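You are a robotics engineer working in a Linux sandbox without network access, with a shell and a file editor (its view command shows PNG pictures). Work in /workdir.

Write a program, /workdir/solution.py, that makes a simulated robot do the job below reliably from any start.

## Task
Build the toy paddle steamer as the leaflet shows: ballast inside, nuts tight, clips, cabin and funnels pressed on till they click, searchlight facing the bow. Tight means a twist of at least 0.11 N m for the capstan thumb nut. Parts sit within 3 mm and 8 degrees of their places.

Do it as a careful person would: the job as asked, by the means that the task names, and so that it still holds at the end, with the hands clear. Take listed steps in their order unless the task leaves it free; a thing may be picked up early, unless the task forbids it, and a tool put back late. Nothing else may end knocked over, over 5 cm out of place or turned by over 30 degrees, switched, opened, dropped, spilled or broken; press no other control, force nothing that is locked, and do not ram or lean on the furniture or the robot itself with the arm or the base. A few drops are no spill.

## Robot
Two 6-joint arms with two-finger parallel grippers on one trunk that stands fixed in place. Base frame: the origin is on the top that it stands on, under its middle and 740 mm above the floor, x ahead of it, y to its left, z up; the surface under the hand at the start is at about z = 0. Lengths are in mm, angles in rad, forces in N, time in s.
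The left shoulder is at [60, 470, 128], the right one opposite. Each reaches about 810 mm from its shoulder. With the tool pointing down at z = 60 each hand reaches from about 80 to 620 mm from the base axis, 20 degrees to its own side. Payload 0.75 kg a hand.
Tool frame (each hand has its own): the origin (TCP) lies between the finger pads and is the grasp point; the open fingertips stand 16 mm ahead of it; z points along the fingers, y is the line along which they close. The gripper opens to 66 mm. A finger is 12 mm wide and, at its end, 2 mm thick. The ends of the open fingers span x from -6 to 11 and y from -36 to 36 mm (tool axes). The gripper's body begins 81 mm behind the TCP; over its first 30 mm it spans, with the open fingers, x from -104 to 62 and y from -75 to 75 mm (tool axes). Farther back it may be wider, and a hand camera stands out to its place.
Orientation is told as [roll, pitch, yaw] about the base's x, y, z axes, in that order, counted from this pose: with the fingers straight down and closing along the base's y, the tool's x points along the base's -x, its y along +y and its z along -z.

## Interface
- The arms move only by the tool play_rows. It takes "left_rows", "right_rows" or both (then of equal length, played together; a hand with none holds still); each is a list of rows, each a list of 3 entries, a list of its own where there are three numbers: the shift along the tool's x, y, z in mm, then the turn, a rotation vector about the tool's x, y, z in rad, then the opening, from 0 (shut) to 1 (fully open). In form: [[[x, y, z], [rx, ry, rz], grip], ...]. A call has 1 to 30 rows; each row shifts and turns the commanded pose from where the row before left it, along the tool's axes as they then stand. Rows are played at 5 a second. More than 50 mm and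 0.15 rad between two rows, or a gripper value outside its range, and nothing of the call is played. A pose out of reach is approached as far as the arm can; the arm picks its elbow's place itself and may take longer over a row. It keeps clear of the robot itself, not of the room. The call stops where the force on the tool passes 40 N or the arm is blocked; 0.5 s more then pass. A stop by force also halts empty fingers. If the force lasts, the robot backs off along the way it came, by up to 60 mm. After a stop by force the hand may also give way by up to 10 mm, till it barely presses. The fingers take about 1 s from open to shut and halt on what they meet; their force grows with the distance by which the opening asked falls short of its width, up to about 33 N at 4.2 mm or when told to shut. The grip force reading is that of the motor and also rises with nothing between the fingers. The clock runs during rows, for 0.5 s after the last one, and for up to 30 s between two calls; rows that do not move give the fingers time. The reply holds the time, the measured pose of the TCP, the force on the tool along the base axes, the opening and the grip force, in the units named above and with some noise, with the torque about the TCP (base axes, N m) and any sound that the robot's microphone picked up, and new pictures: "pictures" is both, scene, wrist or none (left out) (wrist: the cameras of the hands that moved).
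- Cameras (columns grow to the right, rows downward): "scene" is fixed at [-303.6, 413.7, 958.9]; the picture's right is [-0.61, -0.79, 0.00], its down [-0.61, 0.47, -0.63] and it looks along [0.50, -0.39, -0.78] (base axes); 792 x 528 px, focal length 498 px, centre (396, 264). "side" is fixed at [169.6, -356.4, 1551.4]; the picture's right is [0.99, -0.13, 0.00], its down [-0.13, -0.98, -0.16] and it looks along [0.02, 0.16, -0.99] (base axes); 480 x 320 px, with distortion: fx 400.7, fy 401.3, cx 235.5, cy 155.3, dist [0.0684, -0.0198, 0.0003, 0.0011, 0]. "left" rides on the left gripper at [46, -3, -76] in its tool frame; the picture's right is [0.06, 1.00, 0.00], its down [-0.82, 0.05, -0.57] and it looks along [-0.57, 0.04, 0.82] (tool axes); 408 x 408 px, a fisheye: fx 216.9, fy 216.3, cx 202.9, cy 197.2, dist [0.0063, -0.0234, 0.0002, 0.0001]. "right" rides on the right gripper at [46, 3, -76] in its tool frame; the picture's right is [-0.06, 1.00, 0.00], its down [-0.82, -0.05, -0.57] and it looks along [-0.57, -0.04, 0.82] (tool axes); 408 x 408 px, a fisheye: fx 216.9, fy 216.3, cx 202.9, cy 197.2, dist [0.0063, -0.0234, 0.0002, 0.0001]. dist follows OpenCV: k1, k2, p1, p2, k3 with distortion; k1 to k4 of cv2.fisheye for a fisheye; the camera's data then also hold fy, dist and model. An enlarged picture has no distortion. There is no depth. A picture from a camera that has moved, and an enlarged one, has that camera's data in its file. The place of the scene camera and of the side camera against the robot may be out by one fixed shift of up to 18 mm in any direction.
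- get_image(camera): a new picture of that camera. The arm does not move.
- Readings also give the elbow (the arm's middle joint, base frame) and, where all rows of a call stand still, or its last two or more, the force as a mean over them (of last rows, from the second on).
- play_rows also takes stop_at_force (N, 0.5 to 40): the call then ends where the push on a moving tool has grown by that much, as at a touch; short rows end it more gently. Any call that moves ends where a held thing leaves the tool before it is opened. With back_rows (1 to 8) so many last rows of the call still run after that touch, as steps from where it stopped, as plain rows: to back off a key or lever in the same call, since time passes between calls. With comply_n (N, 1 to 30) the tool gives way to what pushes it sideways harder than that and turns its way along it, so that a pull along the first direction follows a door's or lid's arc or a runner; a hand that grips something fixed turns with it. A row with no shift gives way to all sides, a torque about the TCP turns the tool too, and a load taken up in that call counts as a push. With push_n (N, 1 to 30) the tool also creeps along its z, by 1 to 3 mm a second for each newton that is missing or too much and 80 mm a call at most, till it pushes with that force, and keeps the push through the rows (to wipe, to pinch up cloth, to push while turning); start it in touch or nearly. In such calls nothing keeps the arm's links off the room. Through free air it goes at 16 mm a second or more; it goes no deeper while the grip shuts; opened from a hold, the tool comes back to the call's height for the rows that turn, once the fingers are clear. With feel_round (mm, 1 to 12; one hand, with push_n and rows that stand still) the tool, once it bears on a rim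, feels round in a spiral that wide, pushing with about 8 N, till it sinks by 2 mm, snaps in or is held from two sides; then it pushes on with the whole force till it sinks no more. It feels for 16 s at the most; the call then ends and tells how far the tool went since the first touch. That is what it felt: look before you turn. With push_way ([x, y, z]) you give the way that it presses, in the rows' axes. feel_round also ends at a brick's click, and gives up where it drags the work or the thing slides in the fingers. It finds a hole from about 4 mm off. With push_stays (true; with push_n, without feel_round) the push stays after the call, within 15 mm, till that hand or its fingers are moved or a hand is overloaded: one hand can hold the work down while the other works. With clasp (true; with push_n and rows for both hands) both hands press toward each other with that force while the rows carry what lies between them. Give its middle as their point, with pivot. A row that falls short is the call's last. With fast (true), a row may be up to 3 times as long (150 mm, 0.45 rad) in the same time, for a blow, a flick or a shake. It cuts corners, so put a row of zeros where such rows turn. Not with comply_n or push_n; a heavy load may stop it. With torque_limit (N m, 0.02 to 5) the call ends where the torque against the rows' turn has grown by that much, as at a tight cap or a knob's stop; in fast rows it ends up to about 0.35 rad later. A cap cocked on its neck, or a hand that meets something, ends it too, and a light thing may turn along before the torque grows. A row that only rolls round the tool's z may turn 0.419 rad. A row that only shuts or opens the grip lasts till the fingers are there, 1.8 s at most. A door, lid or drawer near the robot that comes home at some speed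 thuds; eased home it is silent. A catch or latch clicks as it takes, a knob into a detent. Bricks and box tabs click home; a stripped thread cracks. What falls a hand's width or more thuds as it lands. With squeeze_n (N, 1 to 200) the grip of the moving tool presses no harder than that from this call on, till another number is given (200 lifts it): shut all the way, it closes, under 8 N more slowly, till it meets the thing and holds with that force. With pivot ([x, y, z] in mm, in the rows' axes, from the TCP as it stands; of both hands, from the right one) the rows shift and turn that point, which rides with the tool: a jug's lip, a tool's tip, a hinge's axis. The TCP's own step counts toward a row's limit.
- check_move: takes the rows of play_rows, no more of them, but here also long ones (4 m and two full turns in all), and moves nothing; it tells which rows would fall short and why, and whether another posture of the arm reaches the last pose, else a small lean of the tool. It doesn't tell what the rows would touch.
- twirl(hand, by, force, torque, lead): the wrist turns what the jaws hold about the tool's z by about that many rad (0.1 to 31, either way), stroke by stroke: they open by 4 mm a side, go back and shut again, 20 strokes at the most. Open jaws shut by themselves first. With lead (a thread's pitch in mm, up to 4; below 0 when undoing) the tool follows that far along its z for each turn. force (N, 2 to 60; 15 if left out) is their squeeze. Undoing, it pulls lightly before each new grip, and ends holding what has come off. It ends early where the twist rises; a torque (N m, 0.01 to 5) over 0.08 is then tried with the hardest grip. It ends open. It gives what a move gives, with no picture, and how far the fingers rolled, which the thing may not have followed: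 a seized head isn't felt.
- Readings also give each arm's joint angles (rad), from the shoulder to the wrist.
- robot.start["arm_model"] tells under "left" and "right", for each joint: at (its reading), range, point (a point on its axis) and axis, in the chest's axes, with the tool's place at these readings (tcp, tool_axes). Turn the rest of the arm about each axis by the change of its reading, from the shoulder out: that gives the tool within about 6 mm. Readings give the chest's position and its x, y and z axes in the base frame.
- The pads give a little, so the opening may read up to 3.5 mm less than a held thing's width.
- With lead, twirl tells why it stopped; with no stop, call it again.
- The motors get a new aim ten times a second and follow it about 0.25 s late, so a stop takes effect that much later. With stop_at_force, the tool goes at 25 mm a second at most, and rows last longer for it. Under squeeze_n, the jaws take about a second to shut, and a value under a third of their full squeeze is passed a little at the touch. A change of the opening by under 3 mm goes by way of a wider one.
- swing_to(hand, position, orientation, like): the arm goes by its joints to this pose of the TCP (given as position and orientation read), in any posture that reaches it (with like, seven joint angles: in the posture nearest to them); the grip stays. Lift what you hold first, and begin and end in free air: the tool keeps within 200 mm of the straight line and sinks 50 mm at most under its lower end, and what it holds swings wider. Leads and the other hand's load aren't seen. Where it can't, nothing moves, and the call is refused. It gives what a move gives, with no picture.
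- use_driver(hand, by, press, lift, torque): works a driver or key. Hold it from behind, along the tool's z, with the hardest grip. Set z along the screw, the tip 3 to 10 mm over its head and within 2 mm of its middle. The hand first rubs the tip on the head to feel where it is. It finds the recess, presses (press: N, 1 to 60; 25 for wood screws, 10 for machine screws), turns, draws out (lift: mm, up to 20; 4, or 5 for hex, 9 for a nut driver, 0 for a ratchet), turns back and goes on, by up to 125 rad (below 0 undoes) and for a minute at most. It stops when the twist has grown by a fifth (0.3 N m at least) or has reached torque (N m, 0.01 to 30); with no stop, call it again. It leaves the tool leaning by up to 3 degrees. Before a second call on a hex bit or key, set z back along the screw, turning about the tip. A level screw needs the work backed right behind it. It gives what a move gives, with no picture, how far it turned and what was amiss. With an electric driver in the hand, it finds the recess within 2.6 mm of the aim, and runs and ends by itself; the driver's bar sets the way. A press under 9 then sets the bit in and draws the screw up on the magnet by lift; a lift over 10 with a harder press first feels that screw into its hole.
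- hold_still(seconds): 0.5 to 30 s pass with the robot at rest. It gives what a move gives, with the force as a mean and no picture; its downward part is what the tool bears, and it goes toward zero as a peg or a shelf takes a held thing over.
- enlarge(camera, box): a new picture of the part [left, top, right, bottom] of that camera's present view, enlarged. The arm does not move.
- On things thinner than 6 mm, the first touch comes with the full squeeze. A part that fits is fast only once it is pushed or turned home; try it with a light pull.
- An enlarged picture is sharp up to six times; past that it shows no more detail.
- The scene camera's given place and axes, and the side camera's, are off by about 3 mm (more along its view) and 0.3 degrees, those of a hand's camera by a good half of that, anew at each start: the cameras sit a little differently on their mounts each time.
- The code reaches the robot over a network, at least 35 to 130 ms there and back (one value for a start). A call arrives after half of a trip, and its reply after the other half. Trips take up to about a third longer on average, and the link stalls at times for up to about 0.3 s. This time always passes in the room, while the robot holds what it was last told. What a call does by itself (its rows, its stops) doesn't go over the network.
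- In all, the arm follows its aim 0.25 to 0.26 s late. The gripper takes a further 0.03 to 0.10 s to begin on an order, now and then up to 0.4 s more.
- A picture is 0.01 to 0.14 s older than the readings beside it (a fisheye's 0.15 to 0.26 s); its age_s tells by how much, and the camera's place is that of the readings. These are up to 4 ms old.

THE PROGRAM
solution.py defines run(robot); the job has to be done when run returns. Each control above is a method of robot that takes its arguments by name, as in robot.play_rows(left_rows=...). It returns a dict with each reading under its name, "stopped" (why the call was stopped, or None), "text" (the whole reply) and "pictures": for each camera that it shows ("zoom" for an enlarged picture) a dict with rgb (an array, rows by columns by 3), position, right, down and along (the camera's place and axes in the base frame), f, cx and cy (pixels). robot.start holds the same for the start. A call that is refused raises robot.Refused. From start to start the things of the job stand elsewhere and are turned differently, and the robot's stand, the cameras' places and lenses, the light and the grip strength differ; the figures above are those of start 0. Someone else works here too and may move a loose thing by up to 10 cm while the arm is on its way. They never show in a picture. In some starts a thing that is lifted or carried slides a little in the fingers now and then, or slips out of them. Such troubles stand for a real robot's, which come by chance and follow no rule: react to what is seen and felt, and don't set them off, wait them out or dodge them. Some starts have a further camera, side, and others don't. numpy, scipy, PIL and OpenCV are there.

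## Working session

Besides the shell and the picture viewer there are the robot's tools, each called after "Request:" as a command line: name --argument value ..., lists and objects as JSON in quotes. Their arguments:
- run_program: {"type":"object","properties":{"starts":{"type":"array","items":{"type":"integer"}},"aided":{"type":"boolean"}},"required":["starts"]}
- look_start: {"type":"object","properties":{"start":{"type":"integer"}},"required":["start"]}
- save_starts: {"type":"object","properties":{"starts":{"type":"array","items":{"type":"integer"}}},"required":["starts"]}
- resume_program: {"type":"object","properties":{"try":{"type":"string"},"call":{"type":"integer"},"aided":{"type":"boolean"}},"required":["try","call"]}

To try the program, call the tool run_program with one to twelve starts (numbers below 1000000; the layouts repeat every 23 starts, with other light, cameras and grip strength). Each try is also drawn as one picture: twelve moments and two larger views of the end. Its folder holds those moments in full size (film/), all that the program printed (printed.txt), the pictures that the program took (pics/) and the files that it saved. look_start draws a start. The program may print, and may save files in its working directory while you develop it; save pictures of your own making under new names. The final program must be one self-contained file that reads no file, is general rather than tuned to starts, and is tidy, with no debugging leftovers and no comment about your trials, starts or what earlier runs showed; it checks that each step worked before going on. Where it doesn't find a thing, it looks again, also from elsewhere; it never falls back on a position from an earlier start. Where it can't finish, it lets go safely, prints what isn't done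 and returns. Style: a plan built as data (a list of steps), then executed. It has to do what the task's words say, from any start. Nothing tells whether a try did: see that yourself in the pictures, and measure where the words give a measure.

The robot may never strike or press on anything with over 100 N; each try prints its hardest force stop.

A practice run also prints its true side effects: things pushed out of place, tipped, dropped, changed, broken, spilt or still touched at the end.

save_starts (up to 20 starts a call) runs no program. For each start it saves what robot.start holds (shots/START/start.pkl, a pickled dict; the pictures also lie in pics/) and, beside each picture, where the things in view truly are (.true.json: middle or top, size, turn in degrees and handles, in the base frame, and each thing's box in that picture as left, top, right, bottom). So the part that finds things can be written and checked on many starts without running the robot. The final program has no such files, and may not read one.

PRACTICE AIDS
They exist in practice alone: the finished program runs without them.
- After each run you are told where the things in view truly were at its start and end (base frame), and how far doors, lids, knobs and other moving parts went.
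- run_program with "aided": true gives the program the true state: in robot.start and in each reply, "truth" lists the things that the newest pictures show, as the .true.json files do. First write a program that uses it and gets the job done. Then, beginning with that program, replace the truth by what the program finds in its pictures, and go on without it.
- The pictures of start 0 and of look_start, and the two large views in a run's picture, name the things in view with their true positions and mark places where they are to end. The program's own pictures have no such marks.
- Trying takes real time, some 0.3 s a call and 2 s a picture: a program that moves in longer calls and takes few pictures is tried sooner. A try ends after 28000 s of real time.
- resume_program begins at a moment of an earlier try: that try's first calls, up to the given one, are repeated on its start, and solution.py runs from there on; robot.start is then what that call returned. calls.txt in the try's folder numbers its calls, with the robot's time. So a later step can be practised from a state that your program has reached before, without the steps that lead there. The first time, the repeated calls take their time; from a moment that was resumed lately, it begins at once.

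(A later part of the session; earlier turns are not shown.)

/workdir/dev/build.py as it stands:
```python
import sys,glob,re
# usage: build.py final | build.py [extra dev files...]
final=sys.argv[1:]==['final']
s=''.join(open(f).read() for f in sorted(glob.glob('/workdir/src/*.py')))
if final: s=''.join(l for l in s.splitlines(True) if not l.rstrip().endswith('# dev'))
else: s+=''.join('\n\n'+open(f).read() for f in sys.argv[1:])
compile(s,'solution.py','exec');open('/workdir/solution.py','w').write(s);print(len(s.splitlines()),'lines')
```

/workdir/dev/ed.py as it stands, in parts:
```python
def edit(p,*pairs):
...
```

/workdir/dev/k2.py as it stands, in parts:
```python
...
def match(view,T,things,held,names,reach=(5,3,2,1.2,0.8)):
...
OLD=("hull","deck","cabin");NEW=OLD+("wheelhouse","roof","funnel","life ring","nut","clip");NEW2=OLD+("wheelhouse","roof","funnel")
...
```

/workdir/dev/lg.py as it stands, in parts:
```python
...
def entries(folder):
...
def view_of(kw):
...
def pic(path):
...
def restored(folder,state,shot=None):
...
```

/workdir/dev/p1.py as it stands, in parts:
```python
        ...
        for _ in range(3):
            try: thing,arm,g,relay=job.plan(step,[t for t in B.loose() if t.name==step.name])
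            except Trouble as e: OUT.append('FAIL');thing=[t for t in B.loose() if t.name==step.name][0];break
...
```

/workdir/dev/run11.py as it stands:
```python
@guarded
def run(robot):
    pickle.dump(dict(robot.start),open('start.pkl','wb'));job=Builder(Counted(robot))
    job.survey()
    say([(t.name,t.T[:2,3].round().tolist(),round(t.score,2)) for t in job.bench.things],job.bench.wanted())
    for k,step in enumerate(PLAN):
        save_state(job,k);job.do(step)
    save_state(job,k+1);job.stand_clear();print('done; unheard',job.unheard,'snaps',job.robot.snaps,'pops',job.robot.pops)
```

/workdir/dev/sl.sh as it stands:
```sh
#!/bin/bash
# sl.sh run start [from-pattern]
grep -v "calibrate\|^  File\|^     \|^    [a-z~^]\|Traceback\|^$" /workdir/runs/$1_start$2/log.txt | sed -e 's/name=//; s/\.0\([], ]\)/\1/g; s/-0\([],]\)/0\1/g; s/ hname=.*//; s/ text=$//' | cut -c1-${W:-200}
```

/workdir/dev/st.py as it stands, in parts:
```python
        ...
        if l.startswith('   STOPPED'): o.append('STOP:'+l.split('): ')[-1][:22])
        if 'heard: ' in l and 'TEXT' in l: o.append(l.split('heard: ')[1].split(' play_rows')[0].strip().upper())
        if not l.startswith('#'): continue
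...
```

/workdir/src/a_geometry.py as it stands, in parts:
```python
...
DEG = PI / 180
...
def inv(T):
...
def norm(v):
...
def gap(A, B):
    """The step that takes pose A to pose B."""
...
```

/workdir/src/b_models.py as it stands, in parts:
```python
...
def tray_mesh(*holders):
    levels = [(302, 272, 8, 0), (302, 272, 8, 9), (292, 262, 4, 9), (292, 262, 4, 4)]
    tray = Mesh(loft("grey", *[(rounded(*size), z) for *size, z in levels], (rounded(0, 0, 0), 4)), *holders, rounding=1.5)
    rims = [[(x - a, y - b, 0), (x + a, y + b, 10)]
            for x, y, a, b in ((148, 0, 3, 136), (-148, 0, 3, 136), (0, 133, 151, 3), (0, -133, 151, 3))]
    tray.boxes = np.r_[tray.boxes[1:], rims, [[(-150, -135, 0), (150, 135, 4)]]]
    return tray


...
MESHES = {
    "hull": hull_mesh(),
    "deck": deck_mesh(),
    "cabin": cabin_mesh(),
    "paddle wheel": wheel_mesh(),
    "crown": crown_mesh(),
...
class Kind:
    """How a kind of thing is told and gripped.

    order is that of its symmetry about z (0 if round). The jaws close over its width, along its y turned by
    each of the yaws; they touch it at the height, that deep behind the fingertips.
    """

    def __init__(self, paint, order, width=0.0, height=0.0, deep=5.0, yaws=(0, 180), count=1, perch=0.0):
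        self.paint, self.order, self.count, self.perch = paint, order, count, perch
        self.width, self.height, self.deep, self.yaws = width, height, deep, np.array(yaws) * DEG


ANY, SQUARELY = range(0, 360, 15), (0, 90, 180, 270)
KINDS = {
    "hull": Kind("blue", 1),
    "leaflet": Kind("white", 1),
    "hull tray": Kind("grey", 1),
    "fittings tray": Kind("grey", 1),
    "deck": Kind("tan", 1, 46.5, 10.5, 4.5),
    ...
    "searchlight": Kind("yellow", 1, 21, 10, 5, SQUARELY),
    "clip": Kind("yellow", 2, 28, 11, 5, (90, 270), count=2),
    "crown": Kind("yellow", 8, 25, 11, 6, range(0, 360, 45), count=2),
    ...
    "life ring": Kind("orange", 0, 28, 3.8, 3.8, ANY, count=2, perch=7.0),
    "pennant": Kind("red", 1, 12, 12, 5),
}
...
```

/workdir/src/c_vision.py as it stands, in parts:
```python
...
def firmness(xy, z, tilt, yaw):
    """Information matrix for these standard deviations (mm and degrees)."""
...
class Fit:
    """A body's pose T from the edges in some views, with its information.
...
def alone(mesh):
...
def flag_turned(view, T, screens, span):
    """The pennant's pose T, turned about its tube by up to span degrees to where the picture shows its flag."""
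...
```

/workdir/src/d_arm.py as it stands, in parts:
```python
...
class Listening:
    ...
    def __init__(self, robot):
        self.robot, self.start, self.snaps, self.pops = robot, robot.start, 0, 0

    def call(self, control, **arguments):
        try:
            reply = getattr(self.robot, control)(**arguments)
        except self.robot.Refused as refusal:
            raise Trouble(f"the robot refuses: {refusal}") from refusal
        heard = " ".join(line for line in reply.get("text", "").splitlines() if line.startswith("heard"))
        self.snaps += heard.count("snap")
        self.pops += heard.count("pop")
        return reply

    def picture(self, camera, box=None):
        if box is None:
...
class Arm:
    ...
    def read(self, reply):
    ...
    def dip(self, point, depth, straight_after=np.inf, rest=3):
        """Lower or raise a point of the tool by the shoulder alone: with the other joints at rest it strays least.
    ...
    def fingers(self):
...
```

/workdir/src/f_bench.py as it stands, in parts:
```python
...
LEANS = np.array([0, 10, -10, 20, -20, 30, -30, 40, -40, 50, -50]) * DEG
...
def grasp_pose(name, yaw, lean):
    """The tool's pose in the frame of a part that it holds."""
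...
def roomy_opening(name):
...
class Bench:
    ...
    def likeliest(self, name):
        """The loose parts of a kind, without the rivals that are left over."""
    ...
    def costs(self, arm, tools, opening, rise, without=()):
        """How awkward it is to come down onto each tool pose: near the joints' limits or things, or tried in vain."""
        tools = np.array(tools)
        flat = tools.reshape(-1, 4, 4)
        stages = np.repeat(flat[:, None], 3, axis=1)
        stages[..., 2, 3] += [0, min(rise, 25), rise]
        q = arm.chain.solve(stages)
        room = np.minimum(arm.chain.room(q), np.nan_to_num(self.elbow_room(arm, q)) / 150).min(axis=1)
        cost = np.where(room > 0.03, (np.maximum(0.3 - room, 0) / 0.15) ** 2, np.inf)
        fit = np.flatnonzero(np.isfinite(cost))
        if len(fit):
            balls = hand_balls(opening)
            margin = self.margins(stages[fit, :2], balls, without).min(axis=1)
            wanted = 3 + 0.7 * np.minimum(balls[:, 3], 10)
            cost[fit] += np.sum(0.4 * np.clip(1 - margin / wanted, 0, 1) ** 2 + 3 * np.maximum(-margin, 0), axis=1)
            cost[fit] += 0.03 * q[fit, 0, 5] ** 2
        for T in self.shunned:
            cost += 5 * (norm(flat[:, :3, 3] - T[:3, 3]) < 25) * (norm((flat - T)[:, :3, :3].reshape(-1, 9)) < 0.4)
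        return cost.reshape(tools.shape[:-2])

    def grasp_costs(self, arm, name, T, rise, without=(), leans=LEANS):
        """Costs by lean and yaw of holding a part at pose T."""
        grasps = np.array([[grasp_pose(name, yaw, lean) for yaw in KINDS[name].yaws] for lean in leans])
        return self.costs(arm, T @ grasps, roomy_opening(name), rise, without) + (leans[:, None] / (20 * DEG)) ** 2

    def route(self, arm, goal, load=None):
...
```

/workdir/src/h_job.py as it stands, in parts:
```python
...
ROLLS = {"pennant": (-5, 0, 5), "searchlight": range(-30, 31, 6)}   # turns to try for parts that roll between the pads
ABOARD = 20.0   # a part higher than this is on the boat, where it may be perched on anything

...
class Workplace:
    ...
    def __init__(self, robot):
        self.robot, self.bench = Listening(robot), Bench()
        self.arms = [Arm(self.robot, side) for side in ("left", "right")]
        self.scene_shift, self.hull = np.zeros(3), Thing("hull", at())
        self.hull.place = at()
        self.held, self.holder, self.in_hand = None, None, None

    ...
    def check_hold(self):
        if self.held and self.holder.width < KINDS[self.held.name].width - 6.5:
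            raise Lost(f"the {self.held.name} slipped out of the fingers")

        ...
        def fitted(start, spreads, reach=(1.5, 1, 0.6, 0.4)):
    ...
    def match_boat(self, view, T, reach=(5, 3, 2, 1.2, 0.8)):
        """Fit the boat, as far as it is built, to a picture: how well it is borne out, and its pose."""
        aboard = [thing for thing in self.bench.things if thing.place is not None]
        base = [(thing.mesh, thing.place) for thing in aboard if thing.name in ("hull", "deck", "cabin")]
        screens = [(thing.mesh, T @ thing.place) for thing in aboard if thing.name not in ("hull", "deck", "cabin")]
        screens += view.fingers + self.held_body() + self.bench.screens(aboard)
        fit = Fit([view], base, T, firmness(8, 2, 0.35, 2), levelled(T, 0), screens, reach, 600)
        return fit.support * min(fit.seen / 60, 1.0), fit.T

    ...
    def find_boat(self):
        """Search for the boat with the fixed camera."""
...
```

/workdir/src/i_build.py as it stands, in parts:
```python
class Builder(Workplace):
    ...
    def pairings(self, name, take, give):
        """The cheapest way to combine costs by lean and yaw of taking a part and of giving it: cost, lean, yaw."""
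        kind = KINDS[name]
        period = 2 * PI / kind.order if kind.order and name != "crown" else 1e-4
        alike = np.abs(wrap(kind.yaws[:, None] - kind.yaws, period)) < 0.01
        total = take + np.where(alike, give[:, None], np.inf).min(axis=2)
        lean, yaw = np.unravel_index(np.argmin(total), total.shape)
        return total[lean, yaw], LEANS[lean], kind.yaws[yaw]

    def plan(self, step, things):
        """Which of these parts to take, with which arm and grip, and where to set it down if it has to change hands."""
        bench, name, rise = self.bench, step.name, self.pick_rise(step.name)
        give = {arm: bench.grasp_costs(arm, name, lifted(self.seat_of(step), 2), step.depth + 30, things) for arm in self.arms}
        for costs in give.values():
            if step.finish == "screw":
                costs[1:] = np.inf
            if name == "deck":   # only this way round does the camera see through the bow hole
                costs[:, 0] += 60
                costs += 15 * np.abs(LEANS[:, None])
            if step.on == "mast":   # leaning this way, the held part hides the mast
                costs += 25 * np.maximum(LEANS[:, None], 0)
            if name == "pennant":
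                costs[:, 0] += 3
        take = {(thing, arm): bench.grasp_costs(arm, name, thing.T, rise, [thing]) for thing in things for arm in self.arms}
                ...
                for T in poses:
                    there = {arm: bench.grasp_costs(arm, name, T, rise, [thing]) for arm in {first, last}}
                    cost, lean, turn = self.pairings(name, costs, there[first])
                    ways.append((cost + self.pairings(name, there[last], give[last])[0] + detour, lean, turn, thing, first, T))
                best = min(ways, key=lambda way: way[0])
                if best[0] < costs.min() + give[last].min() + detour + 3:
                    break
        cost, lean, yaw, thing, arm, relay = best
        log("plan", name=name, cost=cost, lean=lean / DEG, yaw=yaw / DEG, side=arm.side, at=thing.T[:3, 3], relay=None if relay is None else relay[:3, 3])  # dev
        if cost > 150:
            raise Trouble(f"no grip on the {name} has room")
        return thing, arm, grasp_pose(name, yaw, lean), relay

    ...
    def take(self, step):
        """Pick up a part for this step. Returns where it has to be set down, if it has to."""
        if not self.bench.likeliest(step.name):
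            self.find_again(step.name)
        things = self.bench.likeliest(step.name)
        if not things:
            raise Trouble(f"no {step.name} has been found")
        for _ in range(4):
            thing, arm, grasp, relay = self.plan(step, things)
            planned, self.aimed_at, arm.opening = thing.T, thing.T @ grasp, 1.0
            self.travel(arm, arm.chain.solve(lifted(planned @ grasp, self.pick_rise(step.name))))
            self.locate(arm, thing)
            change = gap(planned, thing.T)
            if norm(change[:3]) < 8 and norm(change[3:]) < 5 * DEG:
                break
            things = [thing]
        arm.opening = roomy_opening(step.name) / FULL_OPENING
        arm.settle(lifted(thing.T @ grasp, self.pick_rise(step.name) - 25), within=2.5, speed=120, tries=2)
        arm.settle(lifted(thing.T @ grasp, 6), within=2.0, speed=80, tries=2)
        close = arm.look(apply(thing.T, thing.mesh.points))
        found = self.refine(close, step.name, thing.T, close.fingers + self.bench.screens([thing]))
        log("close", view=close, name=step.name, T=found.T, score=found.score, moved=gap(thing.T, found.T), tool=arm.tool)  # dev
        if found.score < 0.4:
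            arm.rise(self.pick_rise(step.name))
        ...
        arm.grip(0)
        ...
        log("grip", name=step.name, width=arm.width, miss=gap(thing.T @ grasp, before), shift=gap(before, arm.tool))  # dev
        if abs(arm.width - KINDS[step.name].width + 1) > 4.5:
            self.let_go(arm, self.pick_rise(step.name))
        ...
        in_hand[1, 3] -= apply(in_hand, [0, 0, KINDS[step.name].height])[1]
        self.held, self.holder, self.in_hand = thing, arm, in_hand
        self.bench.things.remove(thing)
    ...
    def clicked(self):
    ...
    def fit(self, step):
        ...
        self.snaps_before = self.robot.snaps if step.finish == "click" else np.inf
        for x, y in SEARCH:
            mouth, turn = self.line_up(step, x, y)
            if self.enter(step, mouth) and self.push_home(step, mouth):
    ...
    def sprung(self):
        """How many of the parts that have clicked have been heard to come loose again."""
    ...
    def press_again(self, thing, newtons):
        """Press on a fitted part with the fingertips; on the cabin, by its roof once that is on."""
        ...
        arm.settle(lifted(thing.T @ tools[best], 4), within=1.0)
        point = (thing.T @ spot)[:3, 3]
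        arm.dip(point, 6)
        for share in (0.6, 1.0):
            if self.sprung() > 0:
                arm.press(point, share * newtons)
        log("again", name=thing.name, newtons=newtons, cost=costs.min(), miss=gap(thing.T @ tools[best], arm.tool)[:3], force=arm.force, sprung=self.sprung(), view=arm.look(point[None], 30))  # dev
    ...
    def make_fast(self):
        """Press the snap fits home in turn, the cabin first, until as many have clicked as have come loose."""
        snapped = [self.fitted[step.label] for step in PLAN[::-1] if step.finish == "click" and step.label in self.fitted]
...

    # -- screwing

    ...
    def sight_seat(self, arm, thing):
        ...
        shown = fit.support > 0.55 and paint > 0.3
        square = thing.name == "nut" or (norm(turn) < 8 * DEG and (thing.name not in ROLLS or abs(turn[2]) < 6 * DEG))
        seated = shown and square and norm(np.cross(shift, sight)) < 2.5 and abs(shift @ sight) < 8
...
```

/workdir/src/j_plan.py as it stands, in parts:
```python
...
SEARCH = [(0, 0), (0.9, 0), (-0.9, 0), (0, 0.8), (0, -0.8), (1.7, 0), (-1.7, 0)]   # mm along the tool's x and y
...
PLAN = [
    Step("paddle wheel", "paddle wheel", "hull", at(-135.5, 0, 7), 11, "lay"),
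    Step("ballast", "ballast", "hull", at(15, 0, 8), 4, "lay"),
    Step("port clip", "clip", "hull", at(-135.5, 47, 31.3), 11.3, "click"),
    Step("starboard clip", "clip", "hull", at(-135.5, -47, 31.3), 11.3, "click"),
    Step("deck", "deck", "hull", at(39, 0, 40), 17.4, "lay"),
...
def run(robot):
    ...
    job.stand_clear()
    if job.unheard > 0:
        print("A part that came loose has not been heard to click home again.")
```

```bash
cd /workdir; cat > dev/k3.py <<'E'
import sys,time
exec(open('/workdir/dev/k2.py').read().split("E=entries")[0])
for f in sys.argv[1:]:
    E=entries(f);R=[]
    for n,(tag,kw) in enumerate(E):
        if tag!='boat' or not any(t[0]=='funnel' for t in kw['things']): continue
        v=view_of(kw);H=[T for nm,T,s in kw['things'] if nm=='hull'][0];things=[(nm,inv(H)@T) for nm,T,s in kw['things']]
        nxt=next((k for t,k in E[n+1:] if t in('held','seat','again')),{})
        held=[(MESHES[nxt['name']],v.fingers[0][1]@inv(view_of(nxt).fingers[0][1])@nxt['T'])] if 'tool' in nxt else []
        a,A=match(v,H,things,held,OLD);b,B=match(v,H,things,held,NEW2);g=gap(A,B)
        R.append((a,b,norm(g[:2]),g[5]/DEG))
    R=np.array(R);print(f,len(R),'old',np.percentile(R[:,0],[0,20,50]),'new',np.percentile(R[:,1],[0,20,50]),'d',np.percentile(R[:,2],[50,90,100]))
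E
python3 dev/k3.py 025_start{24,27,29,30,32,33,34,35,37,38}; grep -h " mouth " runs/025_start*/log.txt | sed 's/.*name=\(.*\) support=\([0-9.]*\).*/\1 \2/' | awk '{n=$1; s=$NF; c[n]++; if(s<0.6) l[n]=l[n]" "s} END{for(n in c) print n,c[n],l[n]}' | cut -c1-250
```

```text
025_start24 20 old [0.75 0.78 0.83] new [0.76 0.79 0.84] d [0.41 0.96 1.83]
025_start27 21 old [0.79 0.82 0.84] new [0.81 0.84 0.85] d [0.23 0.72 0.79]
025_start29 20 old [0.73 0.78 0.8 ] new [0.75 0.78 0.82] d [0.31 0.82 2.4 ]
025_start30 21 old [0.73 0.8  0.83] new [0.75 0.8  0.82] d [0.41 1.9  2.41]
025_start32 27 old [0.67 0.73 0.8 ] new [0.69 0.73 0.8 ] d [0.29 0.58 2.31]
025_start33 22 old [0.71 0.75 0.79] new [0.74 0.76 0.79] d [0.38 0.98 2.23]
025_start34 20 old [0.74 0.8  0.83] new [0.77 0.81 0.84] d [0.4  0.61 0.9 ]
025_start35 24 old [0.74 0.78 0.79] new [0.75 0.78 0.81] d [0.47 1.17 2.98]
025_start37 23 old [0.65 0.81 0.83] new [0.75 0.81 0.83] d [0.45 1.07 2.51]
025_start38 20 old [0.76 0.79 0.82] new [0.76 0.8  0.82] d [0.33 0.94 1.41]
funnel 44 
cabin 72 
hull 198  0.0 0.0 0.0 0.0 0.0 0.0 0.0 0.0 0.0 0.0 0.0 0.0 0.0 0.0 0.0 0.0 0.49 0.57 0.55 0.0 0.0 0.0 0.0 0.0
deck 120 
mast 52 
roof 28 
wheelhouse 34  0.0 0.0 0.0 0.0 0.0 0.0 0.0 0.49 0.38 0.45 0.5 0.47 0.48 0.41 0.41 0.41 0.43 0.43 0.41
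```

```bash
cd /workdir; grep -E "heard|again|== step|STOPPED" runs/025_start39/log.txt | cut -c1-150 | sed 's/play_rows//' | head -90; echo; grep -c "heard: pop" runs/02[3-5]_start*/log.txt | grep -v ":0"
```

```text
== step 0 paddle wheel call 91 t 184 cpu 27
== step 1 ballast call 121 t 222 cpu 29
== step 2 port clip call 149 t 261 cpu 29
   TEXT heard: snap  175
#77 t304 c176 press newtons=8 left=-0.2 force=[-2.11,3.73,6.61] heard=snap
== step 3 starboard clip call 182 t 309 cpu 30
   TEXT heard: snap  202
#93 t339 c203 press newtons=8 left=0.23 force=[1.58,-0.97,4.74] heard=snap
== step 4 deck call 209 t 344 cpu 31
#110 t400 c245 press newtons=2 left=1.07 force=[0.72,-1.88,1.39] heard=
== step 5 port life ring call 251 t 406 cpu 33
#124 t453 c277 press newtons=2 left=6.6 force=[-1.9,3.29,4.45] heard=
#125 t458 c279 press newtons=4 left=6.45 force=[0.51,-0.51,5.77] heard=
#133 t486 c299 press newtons=2 left=6.37 force=[0.47,0.43,2.91] heard=
#134 t492 c301 press newtons=4 left=6.16 force=[0.65,-0.92,6.76] heard=
#142 t516 c319 press newtons=2 left=6.45 force=[2.94,-3.75,3.83] heard=
#143 t522 c321 press newtons=4 left=6.45 force=[-0.56,2.29,4.7] heard=
#151 t543 c337 press newtons=2 left=5.99 force=[2.72,-4.99,1.78] heard=
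#152 t549 c339 press newtons=4 left=5.9 force=[2.32,-2.79,3.62] heard=
#169 t599 c375 press newtons=2 left=6.19 force=[-0.24,0.94,1.85] heard=
#170 t604 c377 press newtons=4 left=6.3 force=[0.37,-0.06,5.02] heard=
#178 t629 c395 press newtons=2 left=6.67 force=[2.88,-3.49,2.05] heard=
#179 t634 c397 press newtons=4 left=6.58 force=[2.9,-3.76,3.97] heard=
== step 6 starboard life ring call 438 t 693 cpu 38
#207 t734 c463 press newtons=2 left=3.78 force=[-3.5,-9.05,-0.93] heard=
#208 t739 c465 press newtons=4 left=3.58 force=[-0.44,-0.57,4.15] heard=
== step 7 stern nut call 475 t 750 cpu 39
#224 t787 c498 press newtons=2 left=7.34 force=[-1.8,3.23,0.42] heard=
== step 8 bow nut call 613 t 948 cpu 43
#272 t1030 c666 press newtons=2 left=6.88 force=[-2.58,5.93,-1.36] heard=
== step 9 cabin call 799 t 1214 cpu 47
   TEXT heard: snap  827
#316 t1261 c828 press newtons=8 left=-0.69 force=[-8.04,-15.82,-0.53] heard=snap
== step 10 port funnel call 834 t 1266 cpu 48
   TEXT heard: snap  861
#334 t1310 c862 press newtons=8 left=0.06 force=[0.75,0.55,4.08] heard=snap
== step 11 starboard funnel call 868 t 1316 cpu 50
   TEXT heard: snap  894
#353 t1360 c895 press newtons=8 left=0.8 force=[1.24,3.01,5.46] heard=snap
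== step 12 wheelhouse call 901 t 1366 cpu 51
== step 13 port crown call 931 t 1411 cpu 52
   TEXT heard: pop  979
   TEXT heard: snap  995
#390 t1495 c996 again name=cabin newtons=9 cost=0.01 miss=[-1.39,0.42,1.59] force=[-2.54,4.48,4.89] sprung=0
== step 14 starboard crown call 999 t 1500 cpu 55
== step 15 roof call 1026 t 1543 cpu 56
   TEXT heard: pop  1124
   TEXT heard: pop  1206
#480 t1801 c1207 again name=cabin newtons=9 cost=0.01 miss=[-0.92,-0.4,1.12] force=[0.47,-0.88,12.23] sprung=2
   TEXT heard: snap  1208
   TEXT heard: pop  1215
#482 t1823 c1221 again name=funnel newtons=9 cost=0.01 miss=[-0.71,-1.64,2.28] force=[-1.62,3.48,13.11] sprung=2
#484 t1847 c1234 again name=funnel newtons=9 cost=0.44 miss=[0.01,0.39,2.06] force=[3.98,-7.9,19.33] sprung=2
#486 t1875 c1249 again name=clip newtons=9 cost=0.01 miss=[0.76,2.19,1.89] force=[0.45,-1.24,14.65] sprung=2
#488 t1896 c1262 again name=clip newtons=9 cost=0.02 miss=[0.43,0.44,1.75] force=[3.23,-1.74,18.51] sprung=2
   TEXT heard: snap  1273
#490 t1918 c1276 again name=cabin newtons=9 cost=0.01 miss=[-0.12,-0.43,1.06] force=[-1.57,2.52,12.31] sprung=1
   TEXT heard: pop  1288
#492 t1938 c1290 again name=cabin newtons=14 cost=0.01 miss=[-0.3,0.31,0.4] force=[-0.97,1.09,18.37] sprung=2
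   TEXT heard: snap  1291
   TEXT heard: pop  1298
#494 t1960 c1304 again name=funnel newtons=14 cost=0.01 miss=[0.09,0.46,2.11] force=[-3.82,7.73,15.1] sprung=2
#496 t1986 c1318 again name=funnel newtons=14 cost=0.49 miss=[0.6,-0.25,2.02] force=[-0.89,1.88,19.16] sprung=2
#498 t2014 c1333 again name=clip newtons=14 cost=0.01 miss=[0.86,0.9,0.99] force=[2.15,-0.6,21.07] sprung=2
#500 t2034 c1345 again name=clip newtons=14 cost=0.02 miss=[-0.64,0.04,1.74] force=[-1.61,1.74,17.65] sprung=2
   TEXT heard: snap  1356
   TEXT heard: pop  1357
#502 t2056 c1359 again name=cabin newtons=14 cost=0.01 miss=[0.84,-0.12,0.65] force=[-1.54,1.66,16.49] sprung=2
   TEXT heard: snap  1360
   TEXT heard: pop  1370
#504 t2074 c1372 again name=cabin newtons=20 cost=0.01 miss=[-0.6,-0.34,0.8] force=[0.6,-1.1,27.36] sprung=2
   TEXT heard: pop  1384
#506 t2096 c1386 again name=funnel newtons=20 cost=0.01 miss=[-0.37,-0.61,1.55] force=[-1.79,4.31,21.06] sprung=3
#508 t2122 c1400 again name=funnel newtons=20 cost=0.48 miss=[0.55,-0.99,2.34] force=[3.48,-7.7,32.18] sprung=3
#510 t2149 c1414 again name=clip newtons=20 cost=0.01 miss=[0.05,0.3,1.65] force=[-0.67,0.49,19.22] sprung=3
#512 t2172 c1428 again name=clip newtons=20 cost=0.02 miss=[-0.3,2.09,0.27] force=[0.72,1.9,22.3] sprung=3
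   TEXT heard: snap  1438
   TEXT heard: pop  1439
#514 t2194 c1441 again name=cabin newtons=20 cost=0.01 miss=[-0.21,-0.06,0.87] force=[-0.86,1.05,24.95] sprung=3
   TEXT heard: snap  1442
== step 16 mast call 1444 t 2198 cpu 67
#526 t2238 c1470 press newtons=2 left=0.76 force=[-0.45,0.11,0.16] heard=
== step 17 searchlight call 1476 t 2244 cpu 69
   STOPPED  stopped in row 5 (right hand): the force on the tool passed its limit at 40 N (the readings are from after the stop); the command
   STOPPED  stopped in row 4 (right hand): the force on the tool passed its limit at 48 N (the readings are from after the stop); the command
   STOPPED  stopped in row 5 (right hand): the force on the tool passed its limit at 41 N (the readings are from after the stop); the command
   STOPPED  stopped in row 4 (right hand): the force on the tool passed its limit at 48 N (the readings are from after the stop); the command
#565 t2394 c1560 press newtons=2 left=3.37 force=[0.02,-1.48,4.01] heard=
#566 t2400 c1562 press newtons=4 left=2.46 force=[0.08,-1.34,8.49] heard=
== step 18 basket call 1568 t 2405 cpu 74

runs/023_start11/log.txt:1
runs/023_start12/log.txt:2
runs/023_start14/log.txt:1
runs/023_start16/log.txt:1
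runs/023_start17/log.txt:1
runs/023_start18/log.txt:1
runs/023_start9/log.txt:2
runs/024_start19/log.txt:1
runs/024_start24/log.txt:3
runs/024_start25/log.txt:1
runs/024_start26/log.txt:1
runs/024_start31/log.txt:1
runs/025_start24/log.txt:1
runs/025_start27/log.txt:2
runs/025_start30/log.txt:1
runs/025_start32/log.txt:2
runs/025_start33/log.txt:2
runs/025_start34/log.txt:1
runs/025_start35/log.txt:3
runs/025_start39/log.txt:10
```

```bash
cd /workdir; for s in 24 27 29 30 32 33 34 35 37 38 39; do echo -n "$s: "; grep -E "seat name=(pennant|searchlight)" runs/025_start$s/log.txt | sed -E 's/.*name=(.).* support=([0-9.]+).*turn=\[(.*)\]/\1 \2 [\3];/' | tr '\n' ' '; echo; done; W=150 dev/sl.sh 025 37 | awk '/== step 19/,/== step 20/'
```

```text
24: s 0.99 [-1.9,-0.44,0.79]; p 0.98 [-0.2,0.58,-1.42]; 
27: s 0.95 [0.13,-0.11,2.13]; p 0.99 [-0.52,-0.01,0.21]; 
29: s 0.99 [-1.99,-0.95,1.07]; p 0.99 [-0.42,-1.07,-0.34]; 
30: s 0.82 [-1.37,-0.01,-8.6]; s 0.92 [-0.75,-0.33,-0.89]; p 0.98 [0.59,-0.2,-0.38]; 
32: s 0.95 [0.11,0.49,-1.49]; p 0.97 [-1.47,0.77,-20.89]; p 0.9 [-1.05,-0.64,-21.4]; p 0.96 [-0.73,1.12,-21.29]; p 0.97 [-0.44,0.9,-0.28]; 
33: s 0.94 [-0.08,-1.71,-0.04]; p 0.99 [0.76,-0.95,-1.68]; 
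34: s 0.92 [0.22,-3.43,0.72]; p 0.99 [0.05,-1.08,1.51]; 
35: s 0.95 [-0.66,0.21,-0.68]; p 0.96 [-1.51,1.26,-0.33]; 
37: s 0.98 [-0.03,-0.4,-0.52]; p 0.99 [0.13,1.56,-6.12]; p 0.97 [-0.6,0.31,-5.56]; 
38: s 0.96 [0.22,-0.65,-0.14]; p 0.98 [-0.13,-0.2,0.23]; 
39: s 0.91 [0.09,-0.37,-2.27]; p 0.98 [-0.35,1.95,-8.57]; p 0.98 [3.58,11.3,-12.39]; p 0.95 [-0.73,1.84,-8.31]; p 0.96 [0.39,1.26,-25.28]; p 0.76 [7.62,-8.42,-26.21]; p 0.95 [-1.22,1.29,-25.09]; p 0.98 [0.13,-0.32,0.46]; 
== step 19 pennant call 1061 t 1536 cpu 63
#417 t1536 c1061 plan pennant cost=0.23 lean=0 yaw=180 side=right at=[295.58,-597.29,0.1] relay=None
#418 t1540 c1063 locate pennant score=0.94 moved=[8.49,-1.1,2.51,0.02,0,0.02]
#419 t1540 c1063 plan pennant cost=0.23 lean=0 yaw=180 side=right at=[304.07,-598.39,2.62] relay=None
#420 t1542 c1065 locate pennant score=0.94 moved=[0.04,0.15,-0.56,0,0,0]
#421 t1548 c1069 close pennant score=0.96 moved=[0.26,-0.55,0.69,0,0,0]
#422 t1552 c1072 grip pennant width=11.5 miss=[-0.4,-0.47,-0.23,0,0,0] shift=[-0.09,0.1,-0.83,0,0,0]
#423 t1558 c1075 boat support=0.83 moved=[1.36,-0.04,0.9,0,0,-0.01]
#424 t1558 c1076 held pennant support=[0.95,0.95] seen=197 moved=[0.38,-0.31,0.24,0,0.01,0]
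#425 t1558 c1076 mouth mast support=0.98 seen=154 moved=[-0.85,-1.4,-0.02,0.01,-0.01,0]
#426 t1561 c1079 held pennant support=[0.94,0.94] seen=200 moved=[0,0.56,-0.1,0.01,0,-0.01]
#427 t1561 c1079 mouth mast support=0.98 seen=118 moved=[-1.11,-0.81,0.02,-0.03,0,0]
#428 t1570 c1085 trim tries=5 miss=[0.24,-0.46,0,-0.34,0.01,-0.1] above=3.86
#429 t1572 c1087 dip pennant miss=[-0.52,-0.49,-12.79,-1.88,1.64,0.12]
#430 t1576 c1089 press newtons=2 left=1.49 force=[-5.1,-5.26,-2.73] heard=
#431 t1583 c1094 boat support=0.84 moved=[-0.05,0.27,-1.57,-0.01,-0.01,0]
#432 t1583 c1095 seat pennant support=0.99 paint=0.93 across=1.73 along=-4.29 turn=[0.13,1.56,-6.12]
#433 t1587 c1097 boat support=0.66 moved=[0.31,-0.66,0.2,0.01,0.01,-0.01]
#434 t1587 c1098 seat pennant support=0.97 paint=0.96 across=0.93 along=-4.1 turn=[-0.6,0.31,-5.56]
== step 20  call 1098 t 1587 cpu 65
```

```bash
cd /workdir; cat > dev/k4.py <<'E'
import sys
exec(open('/workdir/dev/lg.py').read().split("if __name__")[0])
for f in sys.argv[1:]:
    E=entries(f);out=[]
    for n,(tag,kw) in enumerate(E):
        if kw.get('name')!='pennant': continue
        if tag=='held': H=inv(view_of(kw).fingers[0][1])@kw['T']
        if tag=='dip':
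            v=view_of(kw);T=v.fingers[0][1]@H;G=flag_turned(v,T,v.fingers,70)
            fit=Fit([v],alone(MESHES['pennant']),G,firmness(.7,1,1,2),screens=v.fingers,reach=(1.5,1,.6,.4))
            out.append(f"#{n} dip {gap(T,fit.T)[5]/DEG:.1f}({fit.support:.2f}) miss{kw['miss'][[0,1,5]].round(1)}")
        if tag=='seat': out.append(f"seat {kw['turn'][2]:.1f}")
    print(f,' '.join(out))
E
python3 dev/k4.py 025_start{24,27,32,33,37,39}; grep -A3 "dip name=pennant" runs/025_start{32,39}/log.txt | grep press | cut -c1-150
```

```text
025_start24 #525 dip 0.0(0.94) miss[ 2.8 -1.  -0.2] #526 dip -24.7(0.65) miss[ 3.1 -0.2 -0.1] #527 dip -26.7(0.63) miss[ 4.6  0.4 -0.1] #534 dip 0.0(0.98) miss[-0.6  0.   0.4] seat -1.4
025_start27 #396 dip 0.0(0.97) miss[ 0.3  0.7 -0.3] seat 0.2
025_start32 #419 dip -0.2(0.87) miss[ 1.5 -1.   0. ] seat -20.9 seat -21.4 seat -21.3 #439 dip -0.2(0.97) miss[-0.2 -0.1  0.3] seat -0.3
025_start33 #425 dip 0.0(0.96) miss[ 0.6 -0.7  0.1] seat -1.7
025_start37 #429 dip -0.3(0.95) miss[-0.5 -0.5  0.1] seat -6.1 seat -5.6
025_start39 #593 dip -0.2(0.93) miss[ 0.6 -1.  -0.1] seat -8.6 seat -12.4 seat -8.3 #612 dip -24.1(0.97) miss[-0.4 -0.  -0. ] seat -25.3 seat -26.2 seat -25.1 #631 dip -0.1(0.94) miss[-1.4 -0.1 -0.1] seat 0.5
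runs/025_start32/log.txt-#420 t1624 c1085 press newtons=2 left=7.29 force=[-4.28,-6.02,-1.11] heard=
runs/025_start32/log.txt-#421 t1630 c1087 press newtons=4 left=7.51 force=[-1.24,-2.55,4.0] heard=
runs/025_start32/log.txt-#440 t1677 c1122 press newtons=2 left=2.67 force=[-0.51,-0.75,0.22] heard=
runs/025_start39/log.txt-#594 t2497 c1629 press newtons=2 left=1.62 force=[-1.8,-1.65,-0.12] heard=
runs/025_start39/log.txt-#613 t2551 c1669 press newtons=2 left=0.62 force=[4.27,5.54,7.25] heard=
runs/025_start39/log.txt-#632 t2612 c1711 press newtons=2 left=0.6 force=[2.74,5.17,5.09] heard=
```

```bash
cd /workdir; cat > /tmp/e.py <<'E'
import sys;sys.path.insert(0,'/workdir/dev')
from ed import edit
edit('src/b_models.py',
(('    each of the yaws; they touch','ANY, SQUARELY'),'''    each of the yaws; they touch it at the height, that deep behind the fingertips. Spare grips, as widths by
    yaw, serve only to get it out of a cramped place.
    """

    def __init__(self, paint, order, width=0.0, height=0.0, deep=5.0, yaws=(0, 180), count=1, perch=0.0, spare=()):
        self.paint, self.order, self.count, self.perch = paint, order, count, perch
        self.width, self.height, self.deep = width, height, deep
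        grips = {**dict.fromkeys(yaws, width), **dict(spare)}
        self.yaws, self.widths = np.array(list(grips)) * DEG, list(grips.values())
        self.spare = np.arange(len(grips)) >= len(yaws)


'''),
('(90, 270), count=2),','(90, 270), count=2, spare={0: 16, 180: 16}),'),
('Kind("red", 1, 12, 12, 5),','Kind("red", 1, 12, 12, 5, spare=dict.fromkeys((-35, 35, 145, 215), 12)),'),
('((148, 0, 3, 136), (-148, 0, 3, 136), (0, 133, 151, 3), (0, -133, 151, 3))','((148, 0, 5, 136), (-148, 0, 5, 136), (0, 133, 151, 5), (0, -133, 151, 5))'))
edit('src/f_bench.py',
('''            cost += 5 * (norm(flat[:, :3, 3] - T[:3, 3]) < 25) * (norm((flat - T)[:, :3, :3].reshape(-1, 9)) < 0.4)
''','''            alike = norm((flat - T)[:, :3, :3].reshape(-1, 9)) < 0.4, np.abs(flat[:, :3, 1] @ T[:3, 1]) > 0.95
            cost += 4 * (norm(flat[:, :3, 3] - T[:3, 3]) < 25) * np.sum(alike, axis=0)
'''),
('''        return self.costs(arm, T @ grasps, roomy_opening(name), rise, without) + (leans[:, None] / (20 * DEG)) ** 2
''','''        costs = self.costs(arm, T @ grasps, roomy_opening(name), rise, without)
        return costs + (leans[:, None] / (20 * DEG)) ** 2 + 6 * KINDS[name].spare
'''))
edit('src/h_job.py',
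('ABOARD = 20.0 ','LANDMARKS = ("hull", "deck", "cabin", "funnel", "wheelhouse", "roof")   # the parts by which the boat is followed\nABOARD = 20.0 '),
('if thing.name in ("hull", "deck", "cabin")]','if thing.name in LANDMARKS]'),
('if thing.name not in ("hull", "deck", "cabin")]','if thing.name not in LANDMARKS]'),
('self.held, self.holder, self.in_hand = None, None, None','self.held, self.holder, self.in_hand, self.held_width = None, None, None, 0.0'),
('self.holder.width < KINDS[self.held.name].width - 6.5','self.holder.width < self.held_width - 6.5'))
edit('src/d_arm.py',
('''        self.robot, self.start, self.snaps, self.pops = robot, robot.start, 0, 0
''','''        self.robot, self.start = robot, robot.start
        self.snaps, self.pops, self.popped_last = 0, 0, False
'''),
('''        self.pops += heard.count("pop")
''','''        self.pops += heard.count("pop")
        if "snap" in heard or "pop" in heard:
            self.popped_last = heard.rfind("pop") > heard.rfind("snap")
'''))
edit('src/i_build.py',
('''        return total[lean, yaw], LEANS[lean], kind.yaws[yaw]
''','''        return total[lean, yaw], lean, yaw
'''),
('"""The cheapest way to combine costs by lean and yaw of taking a part and of giving it: cost, lean, yaw."""','"""The cheapest way to combine costs by lean and yaw of taking a part and of giving it: cost, and which lean and yaw."""'),
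('''        for costs in give.values():
''','''        for costs in give.values():
            costs[:, KINDS[name].spare] = np.inf
'''),
('lean=lean / DEG, yaw=yaw / DEG, side','lean=LEANS[lean] / DEG, yaw=KINDS[name].yaws[yaw] / DEG, side'),
('return thing, arm, grasp_pose(name, yaw, lean), relay','return thing, arm, grasp_pose(name, KINDS[name].yaws[yaw], LEANS[lean]), KINDS[name].widths[yaw], relay'),
('thing, arm, grasp, relay = self.plan(step, things)','thing, arm, grasp, width, relay = self.plan(step, things)'),
('within=2.0, speed=80, tries=2)','within=2.0, speed=50, tries=2)'),
('if abs(arm.width - KINDS[step.name].width + 1) > 4.5:','if abs(arm.width - width + 1) > 4.5:'),
('self.held, self.holder, self.in_hand = thing, arm, in_hand','self.held, self.holder, self.in_hand, self.held_width = thing, arm, in_hand, width'),
('''        for x, y in SEARCH:
            mouth, turn''','''        for k, (x, y) in enumerate(SEARCH):
            if k == 3:
                self.find_boat()
            mouth, turn'''),
('''        point = (thing.T @ spot)[:3, 3]
        arm.dip(point, 6)
        for share in (0.6, 1.0):
            if self.sprung() > 0:
''','''        point, self.snaps_before = (thing.T @ spot)[:3, 3], self.robot.snaps
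        arm.dip(point, 6)
        for share in (0.6, 1.0):
            if not self.clicked():
'''),
(('        """Press the snap fits home in turn','    # -- screwing'),'''        """Press the snap fits home in turn, the cabin first and last, until what has come loose has clicked again.

        A click can go unheard, so after the hardest round it is enough that the last sound was one.
        """
        snapped = [self.fitted[step.label] for step in PLAN[::-1] if step.finish == "click" and step.label in self.fitted]
        cabin = [thing for thing in snapped if thing.name == "cabin"]
        for newtons in (9, 14, 10):
            for thing in cabin + [other for other in snapped if other not in cabin] + cabin:
                if self.sprung() > 0:
                    self.press_again(thing, newtons)
            if newtons > 9 and not self.robot.popped_last:
                break
        self.unheard += self.sprung()

'''),
('abs(turn[2]) < 6 * DEG','abs(turn[2]) < 4.5 * DEG'))
edit('src/j_plan.py',
('''    if job.unheard > 0:
        print("A part that came loose has not been heard to click home again.")''','''    if job.unheard > 0:
        print("A snap fit was pressed home without a click being heard.")'''))
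E
python3 /tmp/e.py; sed -i 's/try: thing,arm,g,relay=/try: thing,arm,g,w,relay=/' dev/p1.py; grep -n "itertools" src/*.py | head -5
cat > dev/k5.py <<'E'
import sys
exec(open('/workdir/dev/lg.py').read().split("if __name__")[0]); exec("def pic(path):"+open('/workdir/dev/lg.py').read().split("def pic(path):")[1])
def log(tag,**kw):
    if tag=='plan': print({k:(np.round(v,1) if not isinstance(v,(str,type(None))) else v) for k,v in kw.items()})
for a in sys.argv[1:]:
    f,k=a.split(':');job=restored(f,int(k));step=PLAN[int(k)]
    for _ in range(3):
        try: thing,arm,g,w,relay=job.plan(step,job.bench.likeliest(step.name))
        except Trouble as e: print(e);break
        if relay is None: break
        thing.T=relay
E
python3 dev/k5.py 025_start36:3 024_start19:19 024_start19:17 025_start39:17 025_start35:1 023_start15:1 025_start32:15
```

```text
src/a_geometry.py:4:import itertools
src/f_bench.py:181:        for swing_in, height, pull_in in itertools.product((0, 1), (0, 150, 190, 230, 270, 310, 350), (1.0, 0.8, 1.4)):
{'name': 'clip', 'cost': np.float64(22.2), 'lean': np.float64(20.0), 'yaw': np.float64(0.0), 'side': 'left', 'at': array([612.9, 337.7,  -0.2]), 'relay': array([140., -10.,   0.])}
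{'name': 'clip', 'cost': np.float64(0.0), 'lean': np.float64(0.0), 'yaw': np.float64(270.0), 'side': 'right', 'at': array([140., -10.,   0.]), 'relay': None}Traceback (most recent call last):
  File "/workdir/dev/k5.py", line 8, in <module>
    try: thing,arm,g,w,relay=job.plan(step,job.bench.likeliest(step.name))
                             ~~~~~~~~^^^^^^^^^^^^^^^^^^^^^^^^^^^^^^^^^^^^^
  File "/workdir/src/i_build.py", line 51, in plan
    for poses in bench.relay_spots(thing, (first, last)):
                 ~~~~~~~~~~~~~~~~~^^^^^^^^^^^^^^^^^^^^^^
  File "/workdir/src/f_bench.py", line 216, in relay_spots
    floor = np.minimum(self.side_room(TABLE, thing), distance_to(self.unexplained(10, 4)))
                                                                 ~~~~~~~~~~~~~~~~^^^^^^^
  File "/workdir/src/f_bench.py", line 108, in unexplained
    cells = ~self.bare & (self.clearance(TABLE + UP * 12, trays=False, clutter=False, doubts=False) > margin)
            ~~~~~~~~~~~^~~~~~~~~~~~~~~~~~~~~~~~~~~~~~~~~~~~~~~~~~~~~~~~~~~~~~~~~~~~~~~~~~~~~~~~~~~~~~~~~~~~~~
ValueError: operands could not be broadcast together with shapes (146,281) (170,281) 
```

```bash
cd /workdir; sed -i 's/job=restored(f,int(k));step=PLAN\[int(k)\]/job=restored(f,int(k));step=PLAN[int(k)];B=job.bench;n=len(TABLE)-len(B.bare);B.bare=np.pad(B.bare,((n,0),(0,0)));B.clutter=np.pad(B.clutter,((n,0),(0,0)),"edge")/; s/print({k:(np.round(v,1) if not isinstance(v,(str,type(None))) else v) for k,v in kw.items()})/print(a,*[f"{k}={np.round(v,1) if not isinstance(v,(str,type(None))) else v}" for k,v in kw.items()])/' dev/k5.py; python3 dev/k5.py 024_start19:19 024_start19:17 025_start39:17 025_start35:1 023_start15:1 025_start32:15 025_start35:12 024_start26:15; python3 dev/p1.py 20 21 22 2>&1 | tail -3; ls shots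 | tr '\n' ' '
```

```text
024_start19:19 name=pennant cost=20.7 lean=10.0 yaw=145.0 side=right at=[ 616.9 -333.4    0.3] relay=[ 430. -390.    4.]
024_start19:19 name=pennant cost=0.0 lean=0.0 yaw=180.0 side=right at=[ 430. -390.    4.] relay=None
024_start19:17 name=searchlight cost=13.5 lean=-50.0 yaw=90.0 side=right at=[ 109.6 -608.3   -1.3] relay=None
025_start39:17 name=searchlight cost=4.2 lean=20.0 yaw=0.0 side=right at=[ 236.  -377.6    3.9] relay=None
025_start35:1 name=ballast cost=31.1 lean=10.0 yaw=180.0 side=left at=[164.6  62.1  -9.8] relay=None
023_start15:1 name=ballast cost=9.5 lean=0.0 yaw=0.0 side=left at=[349.3 354.2  -2.9] relay=None
025_start32:15 name=roof cost=27.6 lean=20.0 yaw=270.0 side=right at=[ 242.3 -304.3   -1.4] relay=None
025_start35:12 name=wheelhouse cost=23.2 lean=40.0 yaw=90.0 side=right at=[ 669.8 -283.7   -5.8] relay=[220. -50.   0.]
025_start35:12 name=wheelhouse cost=0.0 lean=0.0 yaw=270.0 side=left at=[220. -50.   0.] relay=None
024_start26:15 name=roof cost=18.9 lean=-40.0 yaw=0.0 side=right at=[ 664.3 -300.5    5.1] relay=[140. -10.   0.]
024_start26:15 name=roof cost=0.1 lean=0.0 yaw=180.0 side=left at=[140. -10.   0.] relay=None
    OUT=[];S=pickle.load(open(f'shots/{k}/start.pkl','rb'));job=Builder(types.SimpleNamespace(start=S));B=job.bench;seen={}
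                         ~~~~^^^^^^^^^^^^^^^^^^^^^^^^^^^^^
FileNotFoundError: [Errno 2] No such file or directory: 'shots/20/start.pkl'
0 1 10 11 12 13 14 15 16 17 18 19 2 3 4 5 6 7 8 9 
```

```bash
cd /workdir; python3 dev/build.py dev/logs.py dev/run11.py; tar czf bak/src_026.tgz src dev; python3 -m py_compile solution.py; df -h /workdir | tail -1; du -sh runs
```

```text
2547 lines
/dev/vda        252G  7.0G   75G   9% /
5.5G	runs
```

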